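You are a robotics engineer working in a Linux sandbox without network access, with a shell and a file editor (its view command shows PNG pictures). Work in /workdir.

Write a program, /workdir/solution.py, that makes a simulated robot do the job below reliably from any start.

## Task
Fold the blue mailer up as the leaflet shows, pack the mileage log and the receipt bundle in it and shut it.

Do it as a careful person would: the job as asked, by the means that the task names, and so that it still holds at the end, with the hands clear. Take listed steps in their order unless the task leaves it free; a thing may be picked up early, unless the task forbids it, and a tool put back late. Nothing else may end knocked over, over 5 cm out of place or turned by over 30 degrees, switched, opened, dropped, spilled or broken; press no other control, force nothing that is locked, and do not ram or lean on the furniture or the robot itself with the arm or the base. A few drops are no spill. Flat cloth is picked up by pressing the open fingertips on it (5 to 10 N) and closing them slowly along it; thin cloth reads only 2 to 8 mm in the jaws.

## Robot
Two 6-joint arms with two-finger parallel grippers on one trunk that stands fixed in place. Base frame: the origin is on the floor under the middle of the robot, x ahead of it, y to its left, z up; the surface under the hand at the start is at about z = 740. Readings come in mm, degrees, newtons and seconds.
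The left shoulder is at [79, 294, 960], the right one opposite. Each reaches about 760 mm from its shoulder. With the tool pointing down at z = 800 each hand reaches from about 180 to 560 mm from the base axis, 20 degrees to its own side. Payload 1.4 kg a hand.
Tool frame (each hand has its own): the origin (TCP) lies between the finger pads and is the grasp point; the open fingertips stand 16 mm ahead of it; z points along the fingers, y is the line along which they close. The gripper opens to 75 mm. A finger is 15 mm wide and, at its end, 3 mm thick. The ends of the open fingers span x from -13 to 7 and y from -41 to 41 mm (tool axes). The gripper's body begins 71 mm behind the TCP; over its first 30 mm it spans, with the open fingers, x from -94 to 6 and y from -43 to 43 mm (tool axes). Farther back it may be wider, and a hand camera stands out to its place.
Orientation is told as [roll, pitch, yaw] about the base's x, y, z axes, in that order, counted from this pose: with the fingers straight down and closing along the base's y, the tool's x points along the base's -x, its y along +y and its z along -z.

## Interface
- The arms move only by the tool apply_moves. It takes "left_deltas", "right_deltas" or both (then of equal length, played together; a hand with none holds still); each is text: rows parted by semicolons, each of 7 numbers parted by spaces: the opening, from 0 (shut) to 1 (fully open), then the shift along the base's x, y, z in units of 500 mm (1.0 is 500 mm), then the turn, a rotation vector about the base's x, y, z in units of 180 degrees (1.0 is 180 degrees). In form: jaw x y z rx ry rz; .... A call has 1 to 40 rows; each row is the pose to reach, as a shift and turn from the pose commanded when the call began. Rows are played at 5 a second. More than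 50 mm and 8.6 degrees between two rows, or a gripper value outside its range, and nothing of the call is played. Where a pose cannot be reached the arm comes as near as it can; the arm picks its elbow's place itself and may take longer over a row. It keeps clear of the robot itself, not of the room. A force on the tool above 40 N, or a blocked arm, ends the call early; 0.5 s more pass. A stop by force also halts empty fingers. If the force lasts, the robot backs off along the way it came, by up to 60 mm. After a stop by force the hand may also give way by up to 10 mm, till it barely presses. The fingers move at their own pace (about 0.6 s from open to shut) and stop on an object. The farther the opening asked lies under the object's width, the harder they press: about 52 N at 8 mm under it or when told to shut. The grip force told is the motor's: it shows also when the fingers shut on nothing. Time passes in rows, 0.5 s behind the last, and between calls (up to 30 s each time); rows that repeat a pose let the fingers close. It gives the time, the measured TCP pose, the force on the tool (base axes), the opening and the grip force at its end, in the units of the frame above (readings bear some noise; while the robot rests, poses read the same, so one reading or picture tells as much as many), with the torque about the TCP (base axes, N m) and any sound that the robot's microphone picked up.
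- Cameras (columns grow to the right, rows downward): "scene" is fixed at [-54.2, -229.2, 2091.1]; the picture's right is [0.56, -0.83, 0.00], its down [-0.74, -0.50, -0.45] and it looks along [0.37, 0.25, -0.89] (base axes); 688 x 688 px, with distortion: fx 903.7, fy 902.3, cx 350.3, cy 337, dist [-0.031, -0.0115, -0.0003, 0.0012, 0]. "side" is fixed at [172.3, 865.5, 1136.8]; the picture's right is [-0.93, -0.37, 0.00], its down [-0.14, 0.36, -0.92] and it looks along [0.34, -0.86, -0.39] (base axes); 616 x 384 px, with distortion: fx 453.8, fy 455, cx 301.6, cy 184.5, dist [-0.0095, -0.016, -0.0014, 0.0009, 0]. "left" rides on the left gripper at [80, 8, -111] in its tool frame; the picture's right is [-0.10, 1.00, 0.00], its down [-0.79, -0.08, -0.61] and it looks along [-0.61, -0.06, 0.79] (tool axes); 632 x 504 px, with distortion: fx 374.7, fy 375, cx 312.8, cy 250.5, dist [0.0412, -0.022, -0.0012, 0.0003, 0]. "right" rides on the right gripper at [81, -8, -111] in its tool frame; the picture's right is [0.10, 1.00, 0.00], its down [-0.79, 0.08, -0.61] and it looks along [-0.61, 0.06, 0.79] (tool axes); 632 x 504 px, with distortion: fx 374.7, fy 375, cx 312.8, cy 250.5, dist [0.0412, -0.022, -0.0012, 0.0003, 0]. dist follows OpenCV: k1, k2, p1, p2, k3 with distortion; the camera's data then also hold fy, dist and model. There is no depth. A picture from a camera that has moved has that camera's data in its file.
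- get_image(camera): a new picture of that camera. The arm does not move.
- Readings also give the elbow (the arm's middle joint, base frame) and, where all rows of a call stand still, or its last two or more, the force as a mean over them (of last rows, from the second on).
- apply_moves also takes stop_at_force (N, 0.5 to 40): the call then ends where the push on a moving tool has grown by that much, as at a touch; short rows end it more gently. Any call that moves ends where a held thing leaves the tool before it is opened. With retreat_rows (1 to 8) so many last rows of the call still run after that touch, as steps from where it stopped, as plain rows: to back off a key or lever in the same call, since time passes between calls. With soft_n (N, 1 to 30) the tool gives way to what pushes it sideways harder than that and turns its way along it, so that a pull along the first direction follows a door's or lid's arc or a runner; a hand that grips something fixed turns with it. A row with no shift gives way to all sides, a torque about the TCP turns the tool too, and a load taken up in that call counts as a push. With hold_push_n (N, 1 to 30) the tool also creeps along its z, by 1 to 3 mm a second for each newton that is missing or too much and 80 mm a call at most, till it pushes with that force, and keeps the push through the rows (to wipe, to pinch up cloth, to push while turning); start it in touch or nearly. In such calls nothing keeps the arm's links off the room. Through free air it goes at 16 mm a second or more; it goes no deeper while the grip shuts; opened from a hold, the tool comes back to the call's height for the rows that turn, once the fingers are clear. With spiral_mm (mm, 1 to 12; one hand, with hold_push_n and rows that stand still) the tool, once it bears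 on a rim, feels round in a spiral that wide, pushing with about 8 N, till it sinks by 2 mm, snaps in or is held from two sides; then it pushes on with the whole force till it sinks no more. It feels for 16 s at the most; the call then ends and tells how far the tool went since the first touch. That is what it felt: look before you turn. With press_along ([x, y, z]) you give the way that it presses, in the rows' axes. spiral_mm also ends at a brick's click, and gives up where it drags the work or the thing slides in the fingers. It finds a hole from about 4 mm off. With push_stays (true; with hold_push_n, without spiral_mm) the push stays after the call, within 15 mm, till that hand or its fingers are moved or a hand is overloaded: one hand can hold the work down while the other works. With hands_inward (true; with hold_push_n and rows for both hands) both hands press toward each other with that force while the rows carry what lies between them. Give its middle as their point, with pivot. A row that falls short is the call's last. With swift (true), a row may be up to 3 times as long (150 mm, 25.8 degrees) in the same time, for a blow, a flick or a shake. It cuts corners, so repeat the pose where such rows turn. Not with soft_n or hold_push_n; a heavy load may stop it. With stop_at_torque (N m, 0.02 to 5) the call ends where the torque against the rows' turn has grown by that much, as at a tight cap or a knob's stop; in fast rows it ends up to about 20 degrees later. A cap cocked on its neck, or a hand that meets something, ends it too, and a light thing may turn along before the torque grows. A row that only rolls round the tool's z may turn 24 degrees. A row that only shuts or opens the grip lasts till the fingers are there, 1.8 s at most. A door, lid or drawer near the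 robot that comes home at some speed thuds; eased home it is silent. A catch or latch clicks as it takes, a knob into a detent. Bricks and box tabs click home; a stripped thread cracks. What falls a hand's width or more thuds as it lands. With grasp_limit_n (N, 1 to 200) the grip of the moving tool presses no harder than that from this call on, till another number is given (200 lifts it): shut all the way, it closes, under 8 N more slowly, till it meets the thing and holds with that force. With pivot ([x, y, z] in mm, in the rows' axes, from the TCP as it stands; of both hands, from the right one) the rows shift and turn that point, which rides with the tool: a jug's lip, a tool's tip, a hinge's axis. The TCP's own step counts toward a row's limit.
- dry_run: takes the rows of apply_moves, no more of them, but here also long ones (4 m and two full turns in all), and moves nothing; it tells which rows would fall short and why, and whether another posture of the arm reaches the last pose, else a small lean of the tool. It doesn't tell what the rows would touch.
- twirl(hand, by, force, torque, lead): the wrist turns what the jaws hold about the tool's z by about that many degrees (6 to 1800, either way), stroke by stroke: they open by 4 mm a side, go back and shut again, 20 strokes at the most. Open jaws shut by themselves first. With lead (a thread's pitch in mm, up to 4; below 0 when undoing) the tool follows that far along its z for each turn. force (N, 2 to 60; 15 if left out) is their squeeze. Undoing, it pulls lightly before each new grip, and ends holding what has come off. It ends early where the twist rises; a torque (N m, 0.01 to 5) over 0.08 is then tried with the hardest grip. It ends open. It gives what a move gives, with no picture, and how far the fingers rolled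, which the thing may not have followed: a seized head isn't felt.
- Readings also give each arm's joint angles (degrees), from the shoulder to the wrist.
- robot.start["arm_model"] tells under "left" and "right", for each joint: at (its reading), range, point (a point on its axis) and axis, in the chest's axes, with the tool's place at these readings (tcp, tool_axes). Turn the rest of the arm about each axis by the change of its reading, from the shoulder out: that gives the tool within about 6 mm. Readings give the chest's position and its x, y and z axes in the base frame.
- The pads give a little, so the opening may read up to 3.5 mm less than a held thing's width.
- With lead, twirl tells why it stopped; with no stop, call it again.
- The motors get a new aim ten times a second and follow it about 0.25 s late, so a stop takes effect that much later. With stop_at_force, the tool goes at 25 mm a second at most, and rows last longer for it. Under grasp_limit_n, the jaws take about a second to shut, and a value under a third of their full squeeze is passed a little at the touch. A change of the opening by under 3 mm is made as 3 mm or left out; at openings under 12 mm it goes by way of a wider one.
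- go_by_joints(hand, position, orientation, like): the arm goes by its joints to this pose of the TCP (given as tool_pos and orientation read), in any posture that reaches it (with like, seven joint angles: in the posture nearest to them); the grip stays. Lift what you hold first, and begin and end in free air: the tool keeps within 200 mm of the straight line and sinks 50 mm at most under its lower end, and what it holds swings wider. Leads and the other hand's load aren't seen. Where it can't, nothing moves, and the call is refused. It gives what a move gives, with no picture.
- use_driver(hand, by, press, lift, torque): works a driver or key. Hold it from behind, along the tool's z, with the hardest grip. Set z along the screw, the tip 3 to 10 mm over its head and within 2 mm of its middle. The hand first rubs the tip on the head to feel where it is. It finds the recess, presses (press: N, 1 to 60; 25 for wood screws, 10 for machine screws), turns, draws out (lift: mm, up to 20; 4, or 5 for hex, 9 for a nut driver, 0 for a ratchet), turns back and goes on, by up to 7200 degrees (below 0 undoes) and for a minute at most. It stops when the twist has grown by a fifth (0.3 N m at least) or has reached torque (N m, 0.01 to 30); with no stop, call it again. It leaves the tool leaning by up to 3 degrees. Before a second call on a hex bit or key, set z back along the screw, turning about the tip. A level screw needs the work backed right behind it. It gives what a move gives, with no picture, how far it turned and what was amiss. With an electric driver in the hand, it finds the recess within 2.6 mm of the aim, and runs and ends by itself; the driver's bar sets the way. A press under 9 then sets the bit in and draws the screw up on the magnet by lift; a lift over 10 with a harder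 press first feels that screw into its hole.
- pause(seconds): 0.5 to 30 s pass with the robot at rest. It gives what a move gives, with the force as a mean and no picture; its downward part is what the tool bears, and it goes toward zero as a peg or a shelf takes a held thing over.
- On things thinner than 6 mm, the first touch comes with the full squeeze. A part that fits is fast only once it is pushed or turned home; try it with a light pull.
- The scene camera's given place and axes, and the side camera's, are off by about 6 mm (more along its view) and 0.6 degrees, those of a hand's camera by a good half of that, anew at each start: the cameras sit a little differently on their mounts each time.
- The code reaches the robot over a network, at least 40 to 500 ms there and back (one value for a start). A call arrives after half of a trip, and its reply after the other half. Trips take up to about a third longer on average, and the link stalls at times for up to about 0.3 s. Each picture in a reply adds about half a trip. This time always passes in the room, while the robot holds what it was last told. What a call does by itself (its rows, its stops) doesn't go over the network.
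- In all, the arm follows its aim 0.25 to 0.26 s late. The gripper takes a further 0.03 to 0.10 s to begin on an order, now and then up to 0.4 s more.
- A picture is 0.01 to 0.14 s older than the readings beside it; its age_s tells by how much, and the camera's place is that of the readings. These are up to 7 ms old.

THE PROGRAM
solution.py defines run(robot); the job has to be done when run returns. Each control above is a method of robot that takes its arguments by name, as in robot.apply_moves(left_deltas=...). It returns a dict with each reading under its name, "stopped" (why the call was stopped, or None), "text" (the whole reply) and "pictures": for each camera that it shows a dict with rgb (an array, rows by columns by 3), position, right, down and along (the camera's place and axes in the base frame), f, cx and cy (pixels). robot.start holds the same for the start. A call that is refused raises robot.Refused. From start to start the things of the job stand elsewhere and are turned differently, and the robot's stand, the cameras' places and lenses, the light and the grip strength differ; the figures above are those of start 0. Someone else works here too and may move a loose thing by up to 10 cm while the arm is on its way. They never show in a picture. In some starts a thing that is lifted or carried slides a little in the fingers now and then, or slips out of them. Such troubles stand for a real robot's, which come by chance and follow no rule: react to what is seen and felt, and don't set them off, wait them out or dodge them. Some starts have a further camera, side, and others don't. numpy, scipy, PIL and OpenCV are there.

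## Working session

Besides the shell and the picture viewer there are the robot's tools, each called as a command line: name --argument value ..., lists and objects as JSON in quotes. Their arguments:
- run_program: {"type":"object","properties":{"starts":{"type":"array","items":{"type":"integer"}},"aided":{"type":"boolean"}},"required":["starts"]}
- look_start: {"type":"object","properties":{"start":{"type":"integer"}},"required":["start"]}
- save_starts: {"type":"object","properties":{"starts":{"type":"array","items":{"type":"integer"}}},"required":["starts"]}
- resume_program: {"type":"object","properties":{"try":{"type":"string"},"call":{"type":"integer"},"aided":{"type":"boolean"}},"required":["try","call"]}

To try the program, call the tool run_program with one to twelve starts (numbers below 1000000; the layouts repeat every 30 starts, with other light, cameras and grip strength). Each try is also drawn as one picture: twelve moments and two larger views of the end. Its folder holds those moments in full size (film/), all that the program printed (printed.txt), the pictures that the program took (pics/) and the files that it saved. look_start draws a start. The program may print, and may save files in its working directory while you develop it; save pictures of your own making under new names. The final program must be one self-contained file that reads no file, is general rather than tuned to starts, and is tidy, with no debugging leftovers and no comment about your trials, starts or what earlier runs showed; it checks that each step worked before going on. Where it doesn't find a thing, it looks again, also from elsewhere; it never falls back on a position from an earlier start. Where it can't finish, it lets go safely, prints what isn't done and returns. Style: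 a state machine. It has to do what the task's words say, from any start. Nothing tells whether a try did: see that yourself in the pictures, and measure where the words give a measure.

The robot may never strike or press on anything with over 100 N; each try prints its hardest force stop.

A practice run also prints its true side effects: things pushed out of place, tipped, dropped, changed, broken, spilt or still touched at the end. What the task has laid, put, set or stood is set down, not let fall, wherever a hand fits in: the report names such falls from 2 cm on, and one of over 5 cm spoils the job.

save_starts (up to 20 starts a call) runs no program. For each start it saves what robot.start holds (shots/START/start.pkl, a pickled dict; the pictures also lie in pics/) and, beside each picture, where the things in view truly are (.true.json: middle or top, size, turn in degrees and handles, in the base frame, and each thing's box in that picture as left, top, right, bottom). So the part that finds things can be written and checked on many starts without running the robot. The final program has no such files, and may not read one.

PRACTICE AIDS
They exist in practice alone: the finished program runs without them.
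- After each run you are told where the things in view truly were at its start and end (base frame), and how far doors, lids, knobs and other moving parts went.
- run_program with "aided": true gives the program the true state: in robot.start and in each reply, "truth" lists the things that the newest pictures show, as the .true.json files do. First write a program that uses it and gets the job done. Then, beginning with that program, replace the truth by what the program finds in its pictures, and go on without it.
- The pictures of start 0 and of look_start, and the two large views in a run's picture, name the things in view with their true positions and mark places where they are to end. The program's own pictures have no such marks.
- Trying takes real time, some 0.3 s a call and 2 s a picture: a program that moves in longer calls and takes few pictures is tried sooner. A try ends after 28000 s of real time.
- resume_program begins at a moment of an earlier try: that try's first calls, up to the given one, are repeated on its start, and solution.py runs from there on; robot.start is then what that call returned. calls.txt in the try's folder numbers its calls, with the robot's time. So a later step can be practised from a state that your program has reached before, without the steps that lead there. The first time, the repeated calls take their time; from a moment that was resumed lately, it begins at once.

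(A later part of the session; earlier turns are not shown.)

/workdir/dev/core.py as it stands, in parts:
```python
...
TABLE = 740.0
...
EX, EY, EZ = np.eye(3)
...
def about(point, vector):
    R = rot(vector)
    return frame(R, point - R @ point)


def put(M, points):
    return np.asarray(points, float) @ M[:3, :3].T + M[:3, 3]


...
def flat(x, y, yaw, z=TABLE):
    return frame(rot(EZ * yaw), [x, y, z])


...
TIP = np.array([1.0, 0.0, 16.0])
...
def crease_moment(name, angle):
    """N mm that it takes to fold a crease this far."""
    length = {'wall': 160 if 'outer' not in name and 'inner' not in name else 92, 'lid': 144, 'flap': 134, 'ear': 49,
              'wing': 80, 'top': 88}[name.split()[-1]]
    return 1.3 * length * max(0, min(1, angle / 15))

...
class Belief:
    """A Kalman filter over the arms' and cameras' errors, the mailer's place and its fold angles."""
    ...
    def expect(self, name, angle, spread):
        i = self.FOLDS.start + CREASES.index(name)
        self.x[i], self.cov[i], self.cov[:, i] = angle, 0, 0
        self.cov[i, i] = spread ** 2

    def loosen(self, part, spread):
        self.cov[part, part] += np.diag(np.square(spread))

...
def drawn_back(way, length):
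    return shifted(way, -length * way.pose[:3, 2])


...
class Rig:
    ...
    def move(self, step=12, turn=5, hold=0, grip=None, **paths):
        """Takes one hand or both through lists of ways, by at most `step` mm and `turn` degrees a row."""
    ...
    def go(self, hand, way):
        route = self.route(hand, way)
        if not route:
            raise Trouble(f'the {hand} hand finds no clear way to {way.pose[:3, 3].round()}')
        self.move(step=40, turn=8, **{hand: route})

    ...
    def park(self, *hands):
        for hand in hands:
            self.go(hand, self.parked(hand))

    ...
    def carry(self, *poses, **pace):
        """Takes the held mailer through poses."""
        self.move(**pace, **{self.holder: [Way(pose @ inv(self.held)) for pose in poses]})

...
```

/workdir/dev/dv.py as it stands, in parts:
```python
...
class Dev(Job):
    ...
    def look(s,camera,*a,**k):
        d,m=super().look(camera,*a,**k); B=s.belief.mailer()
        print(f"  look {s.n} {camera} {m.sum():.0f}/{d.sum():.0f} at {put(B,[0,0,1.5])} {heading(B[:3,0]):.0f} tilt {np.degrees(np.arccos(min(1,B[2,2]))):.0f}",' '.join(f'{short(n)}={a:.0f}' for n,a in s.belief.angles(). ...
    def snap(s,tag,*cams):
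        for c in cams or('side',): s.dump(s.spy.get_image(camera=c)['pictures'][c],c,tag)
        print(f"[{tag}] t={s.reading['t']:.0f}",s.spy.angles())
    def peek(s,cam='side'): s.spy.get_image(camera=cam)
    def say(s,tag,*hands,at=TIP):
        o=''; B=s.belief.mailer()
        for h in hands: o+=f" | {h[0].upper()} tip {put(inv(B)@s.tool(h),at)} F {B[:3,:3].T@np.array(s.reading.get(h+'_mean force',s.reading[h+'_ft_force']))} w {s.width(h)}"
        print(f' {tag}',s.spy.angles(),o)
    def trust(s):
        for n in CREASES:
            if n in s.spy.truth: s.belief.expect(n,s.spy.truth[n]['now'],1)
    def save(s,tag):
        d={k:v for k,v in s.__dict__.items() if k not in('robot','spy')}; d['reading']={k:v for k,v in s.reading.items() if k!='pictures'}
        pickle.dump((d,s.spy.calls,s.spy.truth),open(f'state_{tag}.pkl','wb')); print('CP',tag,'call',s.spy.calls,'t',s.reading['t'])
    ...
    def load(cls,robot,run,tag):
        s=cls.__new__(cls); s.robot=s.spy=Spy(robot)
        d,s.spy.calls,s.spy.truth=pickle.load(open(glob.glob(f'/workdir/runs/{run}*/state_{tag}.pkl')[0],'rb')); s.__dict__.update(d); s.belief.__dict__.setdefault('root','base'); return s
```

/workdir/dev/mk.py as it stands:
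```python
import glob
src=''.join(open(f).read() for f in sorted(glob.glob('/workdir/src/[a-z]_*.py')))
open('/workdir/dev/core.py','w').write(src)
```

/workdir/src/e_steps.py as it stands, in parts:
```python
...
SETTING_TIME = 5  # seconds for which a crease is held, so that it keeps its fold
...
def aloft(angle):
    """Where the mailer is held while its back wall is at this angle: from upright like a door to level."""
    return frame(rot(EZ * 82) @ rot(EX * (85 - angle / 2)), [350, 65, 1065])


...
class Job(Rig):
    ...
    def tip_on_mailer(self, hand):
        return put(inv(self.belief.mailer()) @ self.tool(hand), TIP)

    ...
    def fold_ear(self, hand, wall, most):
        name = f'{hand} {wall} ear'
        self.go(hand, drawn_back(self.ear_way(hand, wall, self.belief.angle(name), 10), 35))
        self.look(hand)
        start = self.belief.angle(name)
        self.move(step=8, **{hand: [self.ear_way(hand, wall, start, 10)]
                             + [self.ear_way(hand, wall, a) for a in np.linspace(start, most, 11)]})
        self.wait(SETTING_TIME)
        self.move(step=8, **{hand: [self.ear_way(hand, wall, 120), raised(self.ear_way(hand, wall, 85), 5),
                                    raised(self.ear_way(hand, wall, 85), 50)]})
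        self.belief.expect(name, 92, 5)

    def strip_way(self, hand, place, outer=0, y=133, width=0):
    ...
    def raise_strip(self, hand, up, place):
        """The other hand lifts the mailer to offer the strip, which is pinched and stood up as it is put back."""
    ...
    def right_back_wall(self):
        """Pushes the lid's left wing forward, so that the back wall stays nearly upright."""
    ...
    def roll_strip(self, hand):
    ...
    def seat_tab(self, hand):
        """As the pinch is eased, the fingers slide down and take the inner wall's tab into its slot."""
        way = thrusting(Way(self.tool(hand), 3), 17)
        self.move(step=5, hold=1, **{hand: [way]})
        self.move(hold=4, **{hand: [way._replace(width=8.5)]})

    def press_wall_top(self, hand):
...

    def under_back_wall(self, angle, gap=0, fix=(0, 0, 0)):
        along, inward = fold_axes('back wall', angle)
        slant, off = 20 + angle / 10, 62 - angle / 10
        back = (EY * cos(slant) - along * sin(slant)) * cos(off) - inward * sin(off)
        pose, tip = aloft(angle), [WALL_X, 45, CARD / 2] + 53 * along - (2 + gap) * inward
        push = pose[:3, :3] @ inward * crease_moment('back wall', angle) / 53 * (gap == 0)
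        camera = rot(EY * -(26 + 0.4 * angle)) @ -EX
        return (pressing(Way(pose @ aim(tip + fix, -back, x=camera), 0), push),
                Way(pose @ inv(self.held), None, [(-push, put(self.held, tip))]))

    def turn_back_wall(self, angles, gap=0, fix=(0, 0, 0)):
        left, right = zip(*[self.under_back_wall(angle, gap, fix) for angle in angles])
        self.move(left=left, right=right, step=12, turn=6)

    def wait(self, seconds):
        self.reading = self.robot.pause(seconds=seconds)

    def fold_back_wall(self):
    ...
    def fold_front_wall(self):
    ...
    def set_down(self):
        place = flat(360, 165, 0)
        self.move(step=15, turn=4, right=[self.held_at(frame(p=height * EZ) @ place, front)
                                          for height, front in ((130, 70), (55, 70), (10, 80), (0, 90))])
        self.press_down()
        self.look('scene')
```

```bash
cd /workdir; grep CP runs/057_start27/log.txt; W=200 ./lg 57 | tail -50; cat runs/059_start27/log.txt | cut -c1-220 | tail -50
```

```text
CP find_mailer call 3 t 2.5
CP calibrate call 18 t 40.5
CP take_by_slot call 25 t 57.8
CP lift_blank call 28 t 65.8
CP pinch_base call 34 t 82.1
CP leave_slot call 37 t 85.1
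CP fold_back_wall call 52 t 120.9
CP fold_front_wall call 68 t 165.2
CP set_down call 72 t 173.0
/workdir/runs/57_*
 R off box [364.0, 157.0, 741.0] -1 tilt 0 fw=89 bw=77 lfe=90 lbe=90 llw=1 low=90 lwt=66 liw=114  | L tip [-26.5  81.1  24.9] F [-0.2 -0.2  4.8] w 8.6 | R tip [-49.  -80.4  77.5] F [ 1.4  2.6 -1.4] w 24.0
 by box [369.0, 158.0, 742.0] 1 tilt 0 fw=89 bw=77 l=-5 lfe=90 lbe=90 llw=1 low=90 lwt=64 liw=115 rbe=-1 rlw=-37  | L tip [-24.7  80.2  25.1] F [1.  0.2 2.4] w 8.6 | R tip [ 87.9 -92.5  72.3] F [-0.8 -0.8  0.4] w 0.0
 85 box [369.0, 158.0, 742.0] 1 tilt 0 fw=89 bw=77 l=-2 lfe=90 lbe=90 low=90 lwt=64 liw=116 rbe=-1 rlw=-17  | L tip [-24.7  80.1  25.1] F [ 0.2 -0.2  4.3] w 8.6 | R tip [ 69.6 -89.   77.1] F [ 3.1  1.7 -0.9] w 0.0
 92 box [369.0, 158.0, 742.0] 1 tilt 0 fw=89 l=-2 lfe=90 lbe=90 low=90 lwt=64 liw=116 rbe=-1 rlw=-17  | L tip [-24.7  80.1  25.1] F [ 0.3 -0.   4.3] w 8.6 | R tip [ 45.6 -87.1  77.9] F [ 2.4  1.1 -1. ] w 0.0
 96 box [369.0, 158.0, 742.0] 1 tilt 0 fw=89 lfe=90 lbe=90 low=90 lwt=64 liw=116 rbe=-1 rlw=-17  | L tip [-24.7  80.1  25.1] F [ 0.1 -0.1  4.3] w 8.4 | R tip [ 29.6 -88.4  76.1] F [ 1.6  0.3 -0.6] w 0.0
 left box [369.0, 158.0, 742.0] 1 tilt 0 fw=89 bw=77 l=-3 lfe=90 lbe=90 llw=1 low=90 lwt=64 liw=116 rbe=-1 rlw=-23  | L tip [-24.6  80.1  25.1] F [-0.6  0.4  4.9] w 8.4 | R tip [  98.2 -116.1   98.6] F [ 0.4  0.3 -0.7] w
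[pushed] t=288 box [369.0, 158.0, 741.0] 1 tilt 0 fw=89 bw=77 l=-3 lfe=90 lbe=90 llw=1 low=90 lwt=64 liw=116 rbe=-1 rlw=-23
 astride box [367.0, 166.0, 742.0] 1 tilt 0 fw=89 bw=77 lfe=90 lbe=90 llw=1 low=90 lwt=64 liw=116 rbe=-1  | L tip [-26.3  87.3  25. ] F [0.9 1.5 5.1] w 8.6 | R tip [-47.  -48.1  21.2] F [-0.9 -0.7  0.8] w 24.0
 vise box [366.0, 165.0, 742.0] 0 tilt 0 fw=89 bw=77 lfe=90 lbe=90 llw=1 low=90 lwt=63 liw=117 rbe=-1  | L tip [-25.2  86.6  24.9] F [0.7 3.6 3.5] w 8.6 | R tip [-46.9 -48.1  20.2] F [-0.6 -1.   7.8] w 2.2
CP vise call 122 t 295.6
 thrust box [366.0, 165.0, 742.0] 0 tilt 0 fw=89 bw=77 lfe=90 lbe=90 llw=1 low=90 lwt=63 liw=117 rbe=-1  | L tip [-25.2  88.3  24.1] F [-0.9  0.3 12.6] w 8.6 | R tip [-45.6 -48.7  20.2] F [-0.5 -0.1  8.2] w 2.2
 eased box [367.0, 165.0, 741.0] 0 tilt 0 fw=88 bw=77 lfe=90 lbe=90 llw=1 low=90 lwt=61 liw=119 rbe=-1  | L tip [-25.1  88.3  25.2] F [-0.3  0.2  1. ] w 8.6 | R tip [-45.7 -48.7  20.2] F [-0.6 -1.1  8.5] w 2.2
 12 box [367.0, 165.0, 742.0] 0 tilt 0 fw=88 bw=77 lfe=90 lbe=90 llw=1 low=90 lwt=60 liw=116 rbe=-1  | L tip [-25.1  87.5  25.1] F [-0.1 -0.4  0.8] w 11.9 | R tip [-45.8 -48.6  20.2] F [-0.7 -0.8  8.4] w 2.2
[pressed] t=309 box [367.0, 164.0, 741.0] -1 tilt 0 fw=88 bw=75 lfe=90 lbe=82 llw=1 low=54 lwt=35 liw=75 rbe=-1
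CP pressed call 133 t 309.3grep: /workdir/runs/57_*/log.txt: No such file or directory
```

View /workdir/start0/pics/000_scene.png

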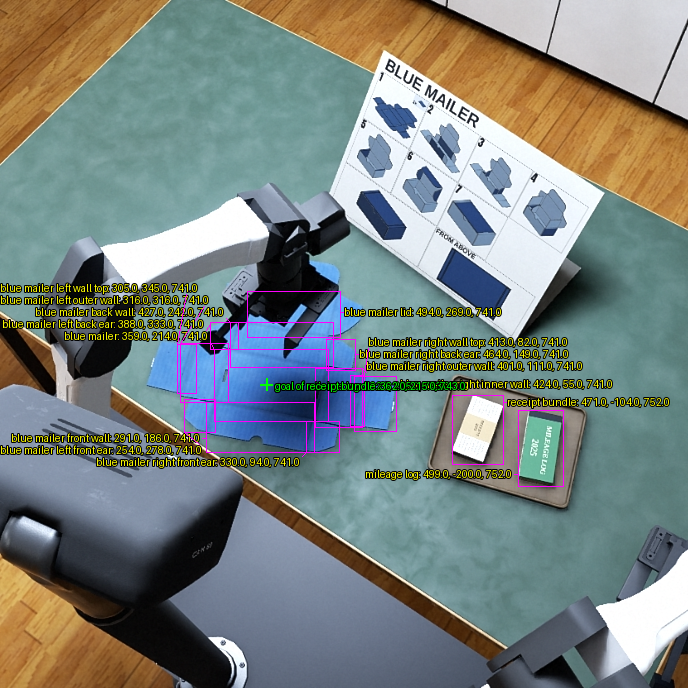

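```bash
cd /workdir; W=200 ./lg 057 | grep -A40 start27 | head -45; cat runs/058_start27/log.txt | cut -c1-220 | tail -30; python3 dev/sheet.py -r 058 -c side -n 3 -w 500
```

```text
/workdir/runs/057_start27
[find_mailer] t=2 box [377.0, 93.0, 741.0] -8 tilt 0 
[calibrate] t=40 box [377.0, 93.0, 741.0] -8 tilt 0 
  look 10 left 98/98 at [368.4  94.2 741.5] -7 tilt 0  | TRUE box [377.0, 93.0, 741.0] -8 tilt 0 
[take_by_slot] t=58 box [376.0, 94.0, 741.0] -8 tilt 0 
[lift_blank] t=66 box [349.0, 114.0, 947.0] 54 tilt 5 
  look 13 left 82/84 at [342.8 115.6 947.9] 55 tilt 5  | TRUE box [349.0, 114.0, 947.0] 54 tilt 5 
[pinch_base] t=82 box [350.0, 115.0, 948.0] 55 tilt 5 
[leave_slot] t=85 box [347.0, 119.0, 946.0] 56 tilt 6 
  look 16 scene 255/262 at [ 348.3   57.  1055.4] 83 tilt 86  | TRUE box [355.0, 58.0, 1059.0] 63 tilt 86 
[fold_back_wall] t=121 box [355.0, 68.0, 1062.0] 81 tilt 50 bw=81 lbe=-1 rbe=-1
  look 18 scene 280/281 at [425.9  39.  974.3] 44 tilt 44 bw=76 | TRUE box [432.0, 38.0, 977.0] 26 tilt 43 bw=75 lbe=-1 rbe=-1
[fold_front_wall] t=165 box [448.0, 12.0, 1014.0] 34 tilt 49 fw=70 bw=65 l=-1 lfe=-1 lbe=-1 rbe=-1
  look 20 scene 108/139 at [346.8 165.3 741.5] 0 tilt 0 fw=91 bw=76 | TRUE box [354.0, 164.0, 741.0] 0 tilt 0 fw=90 bw=65 l=-1 lfe=-1 lbe=-1 rbe=-1
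[set_down] t=173 box [354.0, 164.0, 741.0] 0 tilt 0 fw=90 bw=65 l=-1 lfe=-1 lbe=-1 rbe=-1
/workdir/runs/057_start7
[find_mailer] t=2 box [392.0, 230.0, 741.0] 28 tilt 0 
[calibrate] t=41 box [392.0, 230.0, 741.0] 28 tilt 0 
  look 10 left 88/88 at [391.4 231.6 741.5] 29 tilt 0  | TRUE box [392.0, 230.0, 741.0] 28 tilt 0 
[take_by_slot] t=72 box [392.0, 231.0, 741.0] 28 tilt 0 
[lift_blank] t=79 box [342.0, 120.0, 944.0] 54 tilt 5 
  look 13 left 64/65 at [344.2 119.1 946.7] 55 tilt 5  | TRUE box [342.0, 120.0, 944.0] 54 tilt 5 
[pinch_base] t=96 box [343.0, 119.0, 946.0] 54 tilt 5 
[leave_slot] t=100 box [340.0, 122.0, 947.0] 55 tilt 5 
  look 16 scene 0/0 at [ 349.5   66.  1061.1] 82 tilt 85  | TRUE box [340.0, 67.0, 1060.0] 62 tilt 85 
[fold_back_wall] t=136 box [341.0, 67.0, 1056.0] 79 tilt 51 bw=80 lbe=-1 rbe=-1
  look 18 scene 276/278 at [422.1  39.5 969.9] 45 tilt 45 bw=75 | TRUE box [418.0, 37.0, 970.0] 25 tilt 44 bw=75 lbe=-1 rbe=-1
[fold_front_wall] t=182 box [436.0, 11.0, 1011.0] 33 tilt 49 fw=70 bw=66 l=-1 lfe=-2 lbe=-1 rbe=-1
  look 20 scene 90/215 at [349.1 165.4 741.5] 1 tilt 0 fw=90 bw=75 | TRUE box [344.0, 163.0, 741.0] -1 tilt 0 fw=90 bw=66 l=-1 lfe=-2 lbe=-1 rbe=-1
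[set_down] t=189 box [344.0, 163.0, 741.0] -1 tilt 0 fw=90 bw=66 l=-1 lfe=-2 lbe=-1 rbe=-1
  look 8 left 98/98 at [369.6  93.8 741.5] -7 tilt 0  | TRUE box [377.0, 93.0, 741.0] -8 tilt 0 
  look 9 left 80/83 at [342.8 115.9 948.2] 55 tilt 5  | TRUE box [348.0, 114.0, 947.0] 54 tilt 5 
  look 10 scene 255/263 at [ 348.    58.3 1056.8] 83 tilt 86  | TRUE box [354.0, 59.0, 1060.0] 63 tilt 85 fw=-3
  look 11 scene 282/283 at [427.5  36.9 972.9] 42 tilt 43 bw=75 | TRUE box [433.0, 36.0, 975.0] 23 tilt 43 fw=-1 bw=75 lbe=-1 rbe=-1
  look 12 scene 108/184 at [357.3 166.2 741.5] 1 tilt 0 fw=91 bw=75 | TRUE box [364.0, 166.0, 741.0] 0 tilt 0 fw=90 bw=69 l=-1 lfe=-2 lbe=-1 rbe=-1
CP down call 64 t 172.2
  look 13 left 78/78 at [357.4 166.  741.5] 1 tilt 0 fw=90 bw=68 | TRUE box [364.0, 166.0, 741.0] 0 tilt 0 fw=90 bw=69 lfe=-2 lbe=-1 rbe=-1
[back] t=192 box [364.0, 166.0, 741.0] 0 tilt 0 fw=90 bw=58 lfe=-2 lbe=82 rbe=-1
  look 15 left 172/179 at [358.  166.1 741.5] 0 tilt 0 fw=90 bw=57 lbe=81 | TRUE box [364.0, 166.0, 741.0] 0 tilt 0 fw=90 bw=58 lfe=-2 lbe=82 rbe=-1
[front] t=215 box [364.0, 165.0, 741.0] 0 tilt 0 fw=90 bw=59 lfe=92 lbe=82 rbe=-1
CP ears call 76 t 214.6
  look 17 scene 280/284 at [358.   57.5 848. ] 10 tilt 20 fw=57 bw=60 lfe=92 lbe=82 | TRUE box [362.0, 57.0, 849.0] 12 tilt 20 fw=57 bw=60 l=-1 lfe=92 lbe=82 rbe=-1
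  look 18 left 125/128 at [358.   57.3 847.9] 11 tilt 20 fw=57 bw=60 lfe=91 lbe=82 | TRUE box [362.0, 57.0, 849.0] 12 tilt 20 fw=57 bw=60 lfe=92 lbe=82 rbe=-1
[raised] t=245 box [364.0, 157.0, 741.0] -1 tilt 0 fw=89 bw=60 lfe=92 lbe=82 low=43 lwt=1 liw=1 rbe=-1
  look 20 left 124/136 at [358.5 157.5 741.5] -0 tilt 0 fw=88 bw=60 lfe=92 lbe=82 low=42 | TRUE box [364.0, 157.0, 741.0] -1 tilt 0 fw=89 bw=60 lfe=92 lbe=82 low=43 lwt=1 liw=1 rbe=-1
CP raised call 90 t 244.6
[nudged] t=256 box [364.0, 157.0, 741.0] -1 tilt 0 fw=89 bw=78 lfe=92 llw=1 lwt=1 liw=1 rbe=-1
CP nudged call 94 t 255.6
[shut] t=271 box [364.0, 157.0, 741.0] -1 tilt 0 fw=89 bw=77 lfe=90 lbe=90 llw=1 low=90 lwt=66 liw=114 rbe=-1
  box [364.0, 157.0, 741.0] -1 tilt 0 fw=89 bw=77 lfe=90 lbe=90 llw=1 low=90 lwt=66 liw=114 rbe=-1  | L tip [-26.7  80.4  24.9] F [-0.9  0.3  2.2] w 8.6
CP shut call 100 t 270.9
[seated] t=275 box [364.0, 157.0, 742.0] -1 tilt 0 fw=89 bw=77 lfe=90 lbe=90 llw=1 low=90 lwt=62 liw=118 rbe=-1
  box [364.0, 157.0, 742.0] -1 tilt 0 fw=89 bw=77 lfe=90 lbe=90 llw=1 low=90 lwt=62 liw=118 rbe=-1  | L tip [-27.4  81.5  13.6] F [-0.2 -0.3  3.1] w 8.6
[pressed] t=282 box [364.0, 157.0, 741.0] -1 tilt 0 fw=89 bw=77 lfe=90 lbe=82 llw=1 low=53 lwt=37 liw=70 rbe=-1
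CP pressed call 108 t 282.4
/workdir/runs/058_start27
```

View /workdir/pics/v.png

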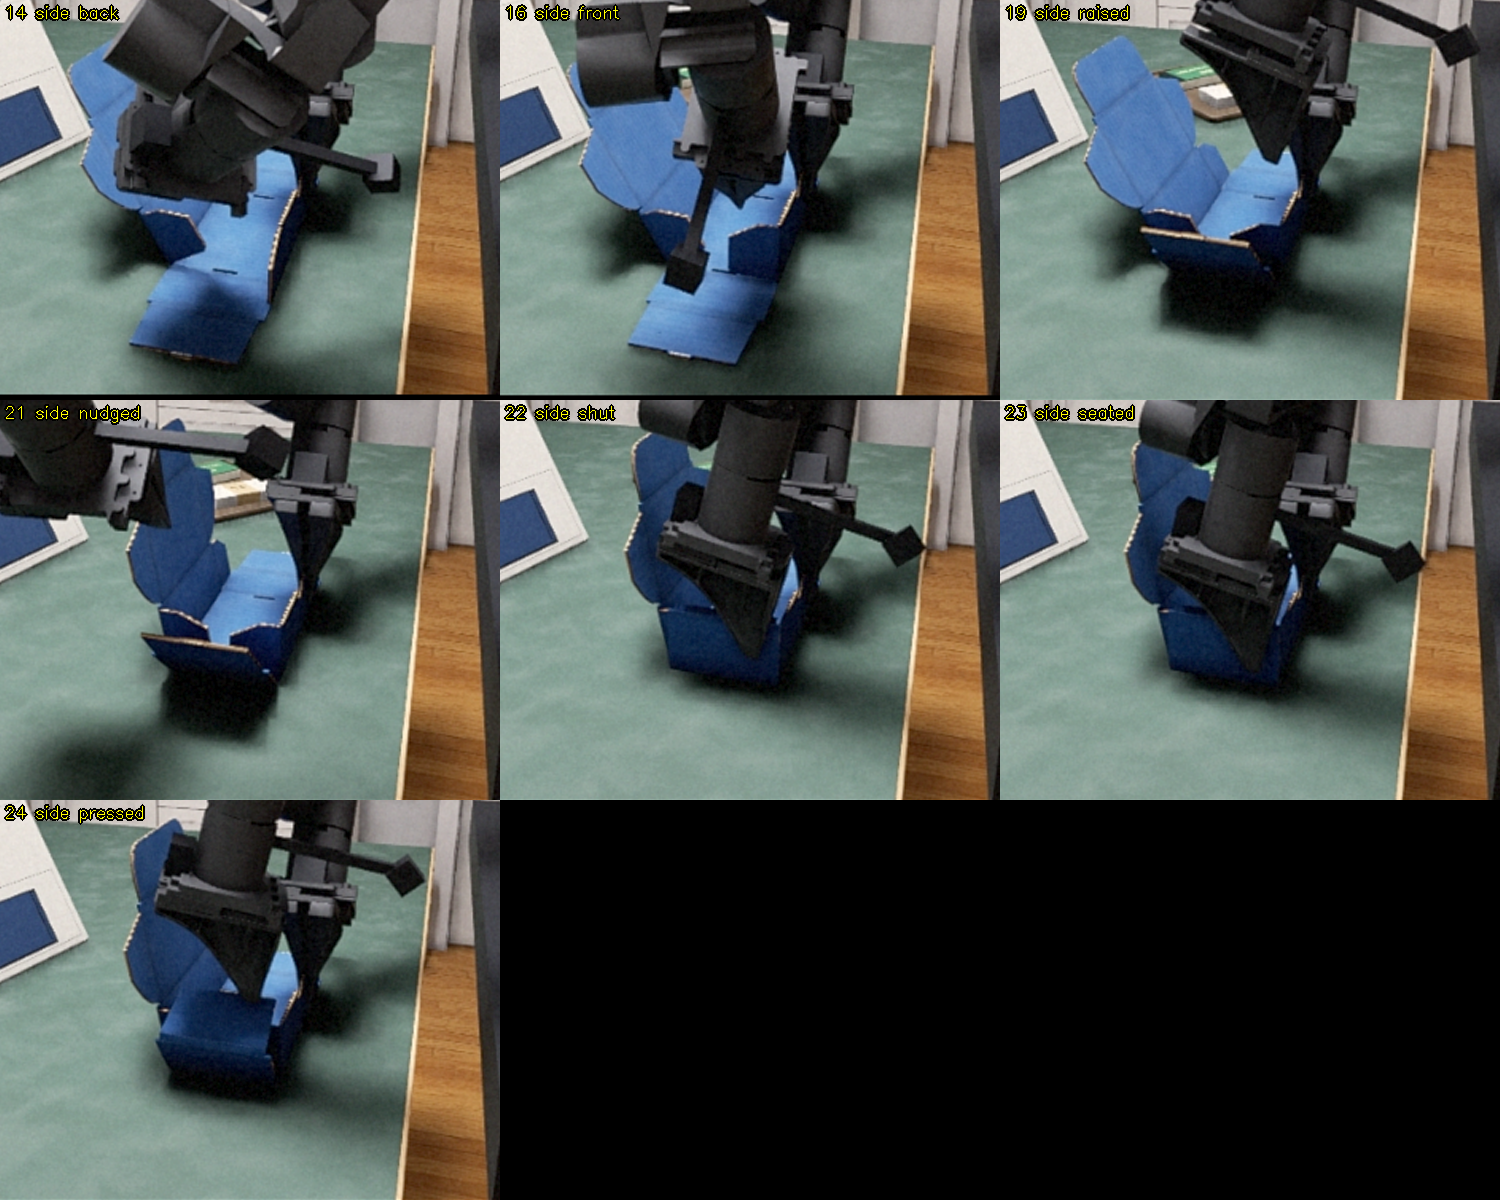

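```bash
cd /workdir; python3 - <<'E'
import re
p='src/e_steps.py'; s=open(p).read()
s=s.replace("""    def under_back_wall(self, angle, gap=0, fix=(0, 0, 0)):""","""    def under_back_wall(self, angle, gap=0, fix=(0, 0, 0), harder=0):""")
s=s.replace("""push = pose[:3, :3] @ inward * crease_moment('back wall', angle) / 53 * (gap == 0)""","""push = pose[:3, :3] @ inward * (crease_moment('back wall', angle) / 53 + harder) * (gap == 0)""")
s=s.replace("""    def turn_back_wall(self, angles, gap=0, fix=(0, 0, 0)):
        left, right = zip(*[self.under_back_wall(angle, gap, fix) for angle in angles])""","""    def turn_back_wall(self, angles, gap=0, fix=(0, 0, 0), harder=0):
        left, right = zip(*[self.under_back_wall(angle, gap, fix, harder) for angle in angles])""")
open(p,'w').write(s)
E
cat > dev/exp.py <<'E'
from dv import *
def run(robot):
    g=Dev.load(robot,'057_start27','leave_slot'); b=g.belief
    def st(t): g.peek(); g.say(t,'left','right')
    g.park('left')
    g.carry(aloft(0), step=15, turn=4)
    b.loosen(Belief.PLACE, [3, 3, 3, 2, 2, 2])
    g.look('scene')
    g.go('left', g.under_back_wall(0, 25)[0])
    fix = np.zeros(3)
    for angles in ((0, 15, 30), (45, 60), (75, 90), (105, 120), (130, 140), (142,)):
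        g.turn_back_wall(angles, 0, fix)
        left, right = g.under_back_wall(angles[-1])
        fix += 0.5 * (put(inv(right.pose @ g.held) @ left.pose, TIP) - g.tip_on_mailer('left'))
    print('fix',fix); st('142'); g.snap('142','side','scene'); g.save('b142')
    for a,f in((145,3),(148,6),(150,9),(152,12),(154,15)):
        g.turn_back_wall((a,),0,fix,f); g.wait(1); st(f'{a} +{f}'); 
        if f in(9,15): g.snap(f'{a}','side','scene')
    g.wait(5)
    g.turn_back_wall((140,125, 110, 95, 85))
    g.turn_back_wall((75,), 15)
    st('rel'); g.wait(5); st('rel')
    b.expect('back wall', 85, 8)
    g.move(left=[drawn_back(g.goal['left'], 70)]); g.snap('done'); g.save('back')
E
cd dev; python3 mk.py; python3 fake.py 27 2>&1 | tail -20
```

```text
fix [0. 0. 0.]
142 t=110  L [ 6.  45.  35.7] q[ 24 -20 108  41  52  -6]:   R [-27.8   1.    2.7] q[ 36  -6 141 -49  45 -74]: b=-3f fw=-3f lfe=-4f gap 47
142 t=110  L [ 6.  45.  35.7] q[ 24 -20 108  41  52  -6]:   R [-27.8   1.    2.7] q[ 36  -6 141 -49  45 -74]: b=-3f fw=-3f lfe=-4f gap 47
145 +3 t=0  L [ 4.2 45.  33.5] q[ 27 -20 109  44  54  -7]:   R [-27.8   1.    2.7] q[ 36  -6 140 -53  46 -76]: b=-3f fw=-3f lfe=-4f gap 49
148 +6 t=1  L [ 2.6 45.  31.3] q[ 29 -19 110  47  56  -8]:   R [-27.8   1.    2.7] q[ 36  -7 139 -57  46 -77]: b=-3f fw=-3f lfe=-4f gap 55
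150 +9 t=3  L [ 1.6 45.  29.7] q[ 30 -19 111  49  57  -8]:   R [-27.8   1.    2.7] q[ 36  -7 138 -60  46 -78]: b=-3f fw=-3f lfe=-4f gap 45
150 t=3  L [ 1.6 45.  29.7] q[ 30 -19 111  49  57  -8]:   R [-27.8   1.    2.7] q[ 36  -7 138 -60  46 -78]: b=-3f fw=-3f lfe=-4f gap 45
152 +12 t=4  L [ 0.6 45.  28.1] q[ 32 -18 111  52  59  -8]:   R [-27.8   1.    2.7] q[ 36  -8 137 -64  47 -79]: b=-3f fw=-3f lfe=-4f gap 45
154 +15 t=6  L [-0.3 45.  26.5] q[ 33 -17 112  55  61  -8]:   R [-27.8   1.    2.7] q[ 36  -9 137 -68  47 -80]: b=-3f fw=-3f lfe=-4f gap 46
154 t=6  L [-0.3 45.  26.5] q[ 33 -17 112  55  61  -8]:   R [-27.8   1.    2.7] q[ 36  -9 137 -68  47 -80]: b=-3f fw=-3f lfe=-4f gap 46
rel t=12  L [76.6 45.  48.3] q[ -1 -27 135 -14  35  51]: l=-9b llw=-7b  R [-27.8   1.    2.7] q[ 33  -6 136 -39  42 -41]: b=-3f fw=-3f lfe=-4f gap 80
rel t=12  L [76.6 45.  48.3] q[ -1 -27 135 -14  35  51]: l=-9b llw=-7b  R [-27.8   1.    2.7] q[ 33  -6 136 -39  42 -41]: b=-3f fw=-3f lfe=-4f gap 80
done t=14  L [126.8  81.1  15.4] q[-18 -34 136  -1  18  45]:   R [-27.8   1.    2.7] q[ 33  -6 136 -39  42 -41]: b=-3f fw=-3f lfe=-4f gap 143
cpu 0.4
```

resume_program --try "057_start27" --call 37 --aided true

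```text
start 27: the program ran to its end; ended at 119 s after 20 calls; force stops 0; side effects: records box is still touched; records box lid is still touched; records box front is still touched; picture: runs/060_start27/film.png
truly, at the start (base frame, mm): blue mailer middle [377.0, 93.0, 741.0], turned -98.0 degrees; mileage log middle [536.0, -284.0, 752.0], turned -127.0 degrees; blue mailer inside top [381.0, 93.0, 743.0], turned -98.0 degrees; receipt bundle middle [461.0, -219.0, 752.0], turned -136.0 degrees; blue mailer front wall middle [304.0, 103.0, 741.0], turned to 0.0 degrees (shut 90.0, open 0.0); blue mailer right front ear middle [292.0, 4.0, 741.0], turned to -0.0 degrees (shut 90.0, open 0.0); blue mailer right outer wall middle [362.0, -17.0, 741.0], turned to -0.0 degrees (shut 90.0, open 0.0); blue mailer left front ear middle [319.0, 202.0, 741.0], turned to -0.0 degrees (shut 90.0, open 0.0); blue mailer back wall middle [451.0, 83.0, 741.0], turned to -0.0 degrees (shut 90.0, open 0.0); blue mailer left outer wall middle [392.0, 203.0, 741.0], turned to -0.0 degrees (shut 90.0, open 0.0); blue mailer right wall top middle [358.0, -47.0, 741.0], turned to -0.0 degrees (shut 90.0, open 0.0); blue mailer right back ear middle [436.0, -15.0, 741.0], turned to 0.0 degrees (shut 90.0, open 0.0); blue mailer left wall top middle [396.0, 234.0, 741.0], turned to -0.0 degrees (shut 90.0, open 0.0); blue mailer right inner wall middle [354.0, -77.0, 741.0], turned to -0.0 degrees (shut 90.0, open 0.0); blue mailer left back ear middle [462.0, 183.0, 741.0], turned to 0.0 degrees (shut 90.0, open 0.0); blue mailer left inner wall middle [400.0, 264.0, 741.0], turned to -0.0 degrees (shut 90.0, open 0.0)
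truly, at the end (base frame, mm): blue mailer middle [349.0, 67.0, 1035.0], turned -8.0 degrees; mileage log middle [536.0, -284.0, 752.0], turned -127.0 degrees; blue mailer inside top [350.0, 71.0, 1036.0], turned -8.0 degrees; receipt bundle middle [461.0, -219.0, 752.0], turned -136.0 degrees; blue mailer front wall middle [342.0, -6.0, 1041.0], turned to -0.9 degrees (shut 90.0, open 0.0); blue mailer left lid wing middle [279.0, 59.0, 1130.0], turned to 0.0 degrees (shut 90.0, open 0.0); blue mailer lid middle [367.0, 48.0, 1105.0], turned to 0.5 degrees (shut 90.0, open 0.0); blue mailer back wall middle [358.0, 95.0, 1051.0], turned to 134.4 degrees (shut 90.0, open 0.0); blue mailer left back ear middle [266.0, 115.0, 1081.0], turned to -26.2 degrees (shut 90.0, open 0.0); blue mailer left outer wall middle [243.0, 81.0, 1064.0], turned to -0.0 degrees (shut 90.0, open 0.0); blue mailer left front ear middle [246.0, 8.0, 1068.0], turned to 0.0 degrees (shut 90.0, open 0.0); blue mailer tuck flap middle [375.0, 3.0, 1156.0], turned to -0.0 degrees (shut 90.0, open 0.0); blue mailer right front ear middle [437.0, -18.0, 1015.0], turned to 0.0 degrees (shut 90.0, open 0.0); blue mailer left wall top middle [214.0, 85.0, 1073.0], turned to -0.0 degrees (shut 90.0, open 0.0); blue mailer right lid wing middle [454.0, 36.0, 1081.0], turned to 0.0 degrees (shut 90.0, open 0.0); blue mailer right outer wall middle [456.0, 53.0, 1005.0], turned to -0.1 degrees (shut 90.0, open 0.0)
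truly, parts that move: blue mailer front wall turns from 90 (shut) to 0 (open) degrees: 0 at the start, -0.9 to 0.2 on the way, -0.9 at the end; blue mailer right front ear turns from 90 (shut) to 0 (open) degrees: -0 at the start, -0 to -0 on the way, 0 at the end; blue mailer right outer wall turns from 90 (shut) to 0 (open) degrees: -0 at the start, -0.1 to -0 on the way, -0.1 at the end; blue mailer left front ear turns from 90 (shut) to 0 (open) degrees: -0 at the start, -0 to -0 on the way, 0 at the end; blue mailer back wall turns from 90 (shut) to 0 (open) degrees: -0 at the start, -0.3 to 147.8 on the way, 134.4 at the end; blue mailer left outer wall turns from 90 (shut) to 0 (open) degrees: -0 at the start, -0 to -0 on the way, -0 at the end; blue mailer right wall top turns from 90 (shut) to 0 (open) degrees: -0 at the start, -0 to -0 on the way, -0 at the end; blue mailer right back ear turns from 90 (shut) to 0 (open) degrees: 0 at the start, 0 to 0 on the way, 0 at the end
```

```bash
cd /workdir; W=230 ./lg; python3 dev/sheet.py -c side,scene -n 4 -w 400
```

```text
/workdir/runs/060_start27
  look 16 scene 254/262 at [ 348.3   56.9 1054.6] 82 tilt 86  | TRUE box [355.0, 57.0, 1058.0] 62 tilt 86 
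fix [ -3.1   2.1 -14.5]
 142 box [355.0, 65.0, 1058.0] 82 tilt 16 bw=138 lbe=-8  | L tip [ 9.8 37.3 49.2] F [ 3.2 -0.1  6.2] w 0.0 | R tip [-21.4   5.    2.5] F [-3.5  0.4 -1.8] w 2.2
[142] t=110 box [355.0, 65.0, 1058.0] 82 tilt 16 bw=139 lbe=-8
 145 +3 box [354.0, 68.0, 1054.0] 83 tilt 15 bw=144 lbe=-20  | L tip [ 6.1 37.9 43.6] F [ 5.4 -0.5  7.1] w 0.0 | R tip [-21.4   4.9   2.3] F [-4.4  0.2 -6.2] w 2.2
 148 +6 box [354.0, 67.0, 1054.0] 83 tilt 13 bw=148 lbe=-31  | L tip [ 4.  38.4 38.4] F [ 6.5 -0.3  8.6] w 0.0 | R tip [-21.2   4.9   2.3] F [-5.6  0.8 -9. ] w 2.2
   >> 118.5 ['stops so far: 1', 'stopped in row 3 (right hand): the arm was blocked; the commanded pose is now the measured one']
g.turn_back_wall((a,),0,fix,f); g.wait(1); st(f'{a} +{f}');
    ~~~~~~~~~~~~~~~~^^^^^^^^^^^^^^
  File "/workdir/dev/core.py", line 1129, in turn_back_wall
    self.move(left=left, right=right, step=12, turn=6)
    ~~~~~~~~~^^^^^^^^^^^^^^^^^^^^^^^^^^^^^^^^^^^^^^^^^
  File "/workdir/dev/core.py", line 710, in move
    self.play({hand: rows[hand][first:first + 40] for hand in paths}, grip)
    ~~~~~~~~~^^^^^^^^^^^^^^^^^^^^^^^^^^^^^^^^^^^^^^^^^^^^^^^^^^^^^^^^^^^^^^
  File "/workdir/dev/core.py", line 734, in play
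    raise Trouble(f'a move was cut short: {stopped}')
core.Trouble: a move was cut short: stopped in row 3 (right hand): the arm was blocked; the commanded pose is now the measured one

/workdir/runs/060_start27
```

View /workdir/pics/v.png

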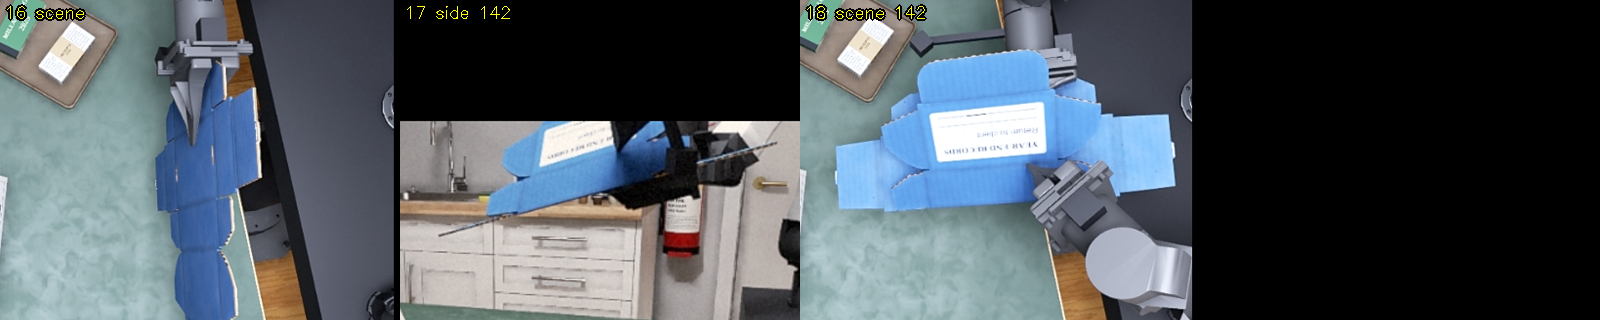

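```bash
cd /workdir; python3 - <<'E'
p='src/e_steps.py'; s=open(p).read()
s=s.replace("""        self.wait(SETTING_TIME)
        self.turn_back_wall((125, 110, 95, 80))
        self.turn_back_wall((70,), 15)
        self.belief.expect('back wall', 80, 8)
""","""        self.turn_back_wall((145,), 0, fix, 3)
        self.turn_back_wall((148,), 0, fix, 6)
        self.wait(SETTING_TIME)
        self.turn_back_wall((140, 125, 110, 95, 85))
        self.turn_back_wall((75,), 15)
        self.belief.expect('back wall', 85, 8)
""")
open(p,'w').write(s)
E
cat > dev/exp.py <<'E'
from dv import *
def run(robot):
    g=Dev.load(robot,'057_start27','leave_slot'); b=g.belief; h='left'
    def st(t): g.peek(); g.say(t,'left')
    g.fold_back_wall(); st('back'); g.save('back')
    g.fold_front_wall(); st('front'); g.set_down(); g.trust(); g.save('down')
    g.fold_ear(h,'back',152); st('back ear'); g.fold_ear(h,'front',148); st('front ear'); g.save('ears')
    g.raise_strip(h,flat(360,60,12,TABLE+90)@about(np.array([0,-48,0.]),EX*20),flat(360,160,0)); g.look(h); g.save('raised')
    g.right_back_wall(); st('nudged'); g.save('nudged')
    g.roll_strip(h); st('shut'); g.snap('shut'); g.save('shut')
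    g.seat_tab(h); st('seated'); g.snap('seated')
    g.press_wall_top(h); g.snap('pressed'); g.save('pressed')
E
cd dev; python3 mk.py; python3 fake.py 27 2>&1 | tail -20 | cut -c1-200
```

```text
back t=7  L [126.8  81.1  15.4] q[-18 -34 136  -1  18  45]:   R [-27.8   1.    2.7] q[ 33  -6 136 -39  42 -41]: b=-3f fw=-3f lfe=-4f gap 143
front t=46  R [-52.  -48.   16.5] q[ 17  10 140 -49  30 -49]: fw=-2f rfe=4f gap 411
back ear t=68  L [18.3 88.4 78.1] q[-17  14 149 -19  47  23]:   R [-46.5 -48.   17.5] q[ 54  49  92  22  74 -30]: fw=-2f rfe=4f gap 76
front ear t=84  L [-16.1  88.6  75.5] q[ -12   17  129   39   43 -102]:   R [-46.5 -48.   17.5] q[ 54  49  92  22  74 -30]: fw=-2f rfe=4f gap 50
nudged t=120  L [ 30.7 140.3 152. ] q[-20  34  90  69  47 -21]:   R [-46.5 -48.   17.5] q[ 53  48  94  22  74 -31]: fw=-2f rfe=4f gap 100
shut t=136  L [-27.   79.9  22. ] q[ 13  18 135  13  93  12]: fw=5f lfe=-1f  R [-46.5 -48.   17.5] q[ 53  48  94  22  74 -31]: fw=-2f rfe=4f gap 29
shut t=136  L [-27.   79.9  22. ] q[ 13  18 135  13  93  12]: fw=5f lfe=-1f  R [-46.5 -48.   17.5] q[ 53  48  94  22  74 -31]: fw=-2f rfe=4f gap 29
seated t=139  L [-27.   79.9  22. ] q[ 13  20 136   9  94  12]: fw=5f lfe=1f  R [-46.5 -48.   17.5] q[ 53  48  94  22  74 -31]: fw=-2f rfe=4f gap 32
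seated t=139  L [-27.   79.9  22. ] q[ 13  20 136   9  94  12]: fw=5f lfe=1f  R [-46.5 -48.   17.5] q[ 53  48  94  22  74 -31]: fw=-2f rfe=4f gap 32
pressed t=148  L [-20.  78.  74.] q[ 11   9 130  26  93  25]:   R [-46.5 -48.   17.5] q[ 53  48  94  22  74 -31]: fw=-2f rfe=4f gap 30
cpu 1.3
```

resume_program --try "057_start27" --call 37 --aided true

```text
start 27: the program ran to its end; ended at 283 s after 80 calls; force stops 0; side effects: records box front is still touched; picture: runs/061_start27/film.png
truly, at the start (base frame, mm): blue mailer middle [377.0, 93.0, 741.0], turned -98.0 degrees; mileage log middle [536.0, -284.0, 752.0], turned -127.0 degrees; blue mailer inside top [381.0, 93.0, 743.0], turned -98.0 degrees; receipt bundle middle [461.0, -219.0, 752.0], turned -136.0 degrees; blue mailer front wall middle [304.0, 103.0, 741.0], turned to 0.0 degrees (shut 90.0, open 0.0); blue mailer right front ear middle [292.0, 4.0, 741.0], turned to -0.0 degrees (shut 90.0, open 0.0); blue mailer right outer wall middle [362.0, -17.0, 741.0], turned to -0.0 degrees (shut 90.0, open 0.0); blue mailer left front ear middle [319.0, 202.0, 741.0], turned to -0.0 degrees (shut 90.0, open 0.0); blue mailer back wall middle [451.0, 83.0, 741.0], turned to -0.0 degrees (shut 90.0, open 0.0); blue mailer left outer wall middle [392.0, 203.0, 741.0], turned to -0.0 degrees (shut 90.0, open 0.0); blue mailer right wall top middle [358.0, -47.0, 741.0], turned to -0.0 degrees (shut 90.0, open 0.0); blue mailer right back ear middle [436.0, -15.0, 741.0], turned to 0.0 degrees (shut 90.0, open 0.0); blue mailer left wall top middle [396.0, 234.0, 741.0], turned to -0.0 degrees (shut 90.0, open 0.0); blue mailer right inner wall middle [354.0, -77.0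, 741.0], turned to -0.0 degrees (shut 90.0, open 0.0); blue mailer left back ear middle [462.0, 183.0, 741.0], turned to 0.0 degrees (shut 90.0, open 0.0); blue mailer left inner wall middle [400.0, 264.0, 741.0], turned to -0.0 degrees (shut 90.0, open 0.0)
truly, at the end (base frame, mm): blue mailer middle [370.0, 151.0, 741.0], turned -92.0 degrees; mileage log middle [536.0, -284.0, 752.0], turned -127.0 degrees; blue mailer inside top [374.0, 151.0, 743.0], turned -92.0 degrees; receipt bundle middle [461.0, -219.0, 752.0], turned -136.0 degrees; blue mailer left wall top middle [373.0, 231.0, 798.0], turned to 70.0 degrees (shut 90.0, open 0.0); blue mailer right front ear middle [319.0, 53.0, 767.0], turned to -0.0 degrees (shut 90.0, open 0.0); blue mailer front wall middle [323.0, 153.0, 769.0], turned to 89.3 degrees (shut 90.0, open 0.0); blue mailer left front ear middle [346.0, 232.0, 768.0], turned to 89.4 degrees (shut 90.0, open 0.0); blue mailer left inner wall middle [373.0, 227.0, 772.0], turned to 108.0 degrees (shut 90.0, open 0.0); blue mailer left outer wall middle [373.0, 234.0, 769.0], turned to 89.7 degrees (shut 90.0, open 0.0); blue mailer left back ear middle [403.0, 230.0, 770.0], turned to 89.4 degrees (shut 90.0, open 0.0); blue mailer right outer wall middle [365.0, 40.0, 742.0], turned to 0.9 degrees (shut 90.0, open 0.0); blue mailer left lid wing middle [433.0, 240.0, 841.0], turned to 0.8 degrees (shut 90.0, open 0.0); blue mailer right wall top middle [364.0, 9.0, 742.0], turned to 1.0 degrees (shut 90.0, open 0.0); blue mailer back wall middle [420.0, 149.0, 769.0], turned to 81.9 degrees (shut 90.0, open 0.0); blue mailer right back ear middle [421.0, 49.0, 766.0], turned to -15.2 degrees (shut 90.0, open 0.0)
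truly, parts that move: blue mailer front wall turns from 90 (shut) to 0 (open) degrees: 0 at the start, -0.9 to 134 on the way, 89.3 at the end; blue mailer right front ear turns from 90 (shut) to 0 (open) degrees: -0 at the start, -0 to -0 on the way, -0 at the end; blue mailer right outer wall turns from 90 (shut) to 0 (open) degrees: -0 at the start, -0.2 to 1.1 on the way, 0.9 at the end; blue mailer left front ear turns from 90 (shut) to 0 (open) degrees: -0 at the start, -1.4 to 152.7 on the way, 89.4 at the end; blue mailer back wall turns from 90 (shut) to 0 (open) degrees: -0 at the start, -0.3 to 148.5 on the way, 81.9 at the end; blue mailer left outer wall turns from 90 (shut) to 0 (open) degrees: -0 at the start, -6 to 90.2 on the way, 89.7 at the end; blue mailer right wall top turns from 90 (shut) to 0 (open) degrees: -0 at the start, -0 to 1.1 on the way, 1 at the end; blue mailer right back ear turns from 90 (shut) to 0 (open) degrees: 0 at the start, -16.3 to 0 on the way, -15.2 at the end
```

```bash
cd /workdir; W=230 ./lg; grep CP runs/061*/log.txt
```

```text
/workdir/runs/061_start27
  look 16 scene 253/261 at [ 348.9   57.4 1055.5] 82 tilt 86  | TRUE box [355.0, 58.0, 1059.0] 64 tilt 86 
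 back box [355.0, 68.0, 1064.0] 82 tilt 48 bw=87 lbe=-16 rbe=-16  | L tip [126.1  83.9  23.9] F [-1.5 -0.5 -0.1] w 0.0
  look 17 scene 247/280 at [425.1  38.4 974. ] 44 tilt 43 bw=81 | TRUE box [431.0, 38.0, 976.0] 26 tilt 43 bw=81 lbe=-16 rbe=-16
 front box [447.0, 10.0, 1014.0] 34 tilt 50 fw=71 bw=73 l=-1 lfe=-1 lbe=-16 rbe=-16  | L tip [-113.5  303.2 -319.9] F [0.6 1.2 1.3] w 30.5
  look 18 scene 119/132 at [357.6 165.8 741.5] 0 tilt 0 fw=91 bw=81 | TRUE box [365.0, 165.0, 741.0] 0 tilt 0 fw=90 bw=73 l=-1 lfe=-1 lbe=-12 rbe=-16
  look 19 left 71/72 at [357.7 165.5 741.5] 0 tilt 0 fw=90 bw=72 lbe=-12 rbe=-16 | TRUE box [365.0, 165.0, 741.0] 0 tilt 0 fw=90 bw=73 lfe=-1 lbe=-12 rbe=-16
 back ear box [365.0, 165.0, 741.0] 0 tilt 0 fw=90 bw=67 lfe=-1 lbe=90 rbe=-16  | L tip [24.7 88.  81.3] F [ 0.5  0.6 -0.1] w 0.0
  look 20 left 107/187 at [358.1 165.6 741.5] 0 tilt 0 fw=90 bw=72 lbe=84 rbe=-16 | TRUE box [365.0, 165.0, 741.0] 0 tilt 0 fw=90 bw=67 lfe=-1 lbe=90 rbe=-16
 front ear box [366.0, 165.0, 741.0] -1 tilt 0 fw=90 bw=67 lfe=89 lbe=90 rbe=-16  | L tip [-16.1  88.2  74.7] F [-0.8  0.  -1.3] w 0.0
  look 21 scene 146/243 at [349.1  59.2 835.6] 13 tilt 18 fw=54 bw=72 lfe=88 lbe=84 rbe=-16 | TRUE box [350.0, 65.0, 822.0] 12 tilt 33 fw=24 bw=67 lfe=89 lbe=90 low=-6 lwt=-3 liw=-2 rbe=-15 row=1
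  look 22 left 13/119 at [346.7  64.7 838.7] 14 tilt 18 fw=54 bw=72 lfe=89 lbe=84 rbe=-16 | TRUE box [352.0, 69.0, 844.0] 15 tilt 22 fw=43 bw=67 lfe=89 lbe=90 lwt=1 liw=1 rbe=-15 row=1 rwt=1
  look 23 left 120/139 at [360.9 153.6 741.5] -1 tilt 0 fw=89 bw=72 lfe=89 lbe=84 low=44 rbe=-16 | TRUE box [367.0, 153.0, 742.0] -2 tilt 1 fw=90 bw=69 lfe=89 lbe=90 low=42 lwt=1 liw=1 rbe=-15 rwt=1
 nudged box [367.0, 153.0, 742.0] -2 tilt 1 fw=90 bw=82 lfe=89 lwt=1 liw=1 rbe=-15 rwt=1  | L tip [ 31.8 137.9 148.9] F [-2.3 -1.6 -0.5] w 0.0
 shut box [369.0, 151.0, 742.0] -2 tilt 0 fw=89 bw=83 lfe=90 lbe=90 low=90 lwt=69 liw=111 rbe=-15 rwt=1  | L tip [-23.9  78.5  24.6] F [-1.4 -0.3  1.9] w 8.6
[shut] t=271 box [369.0, 151.0, 742.0] -2 tilt 0 fw=89 bw=83 lfe=90 lbe=90 low=90 lwt=69 liw=111 rbe=-15 rwt=1
 seated box [370.0, 151.0, 742.0] -2 tilt 0 fw=89 bw=82 lfe=89 lbe=89 low=90 lwt=72 liw=109 rbe=-15 rwt=1  | L tip [-23.6  78.4  24.8] F [-0.3 -0.8  0.6] w 8.9
[seated] t=275 box [370.0, 151.0, 742.0] -2 tilt 0 fw=89 bw=82 lfe=89 lbe=89 low=90 lwt=72 liw=109 rbe=-15 rwt=1
[pressed] t=283 box [370.0, 151.0, 741.0] -2 tilt 0 fw=89 bw=82 lfe=89 lbe=89 low=90 lwt=70 liw=108 rbe=-15 rwt=1
CP back call 54 t 124.3
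CP down call 73 t 176.5
CP ears call 85 t 219.1
CP raised call 97 t 245.2
CP nudged call 101 t 255.4
CP shut call 108 t 271.0
CP pressed call 117 t 282.8
```

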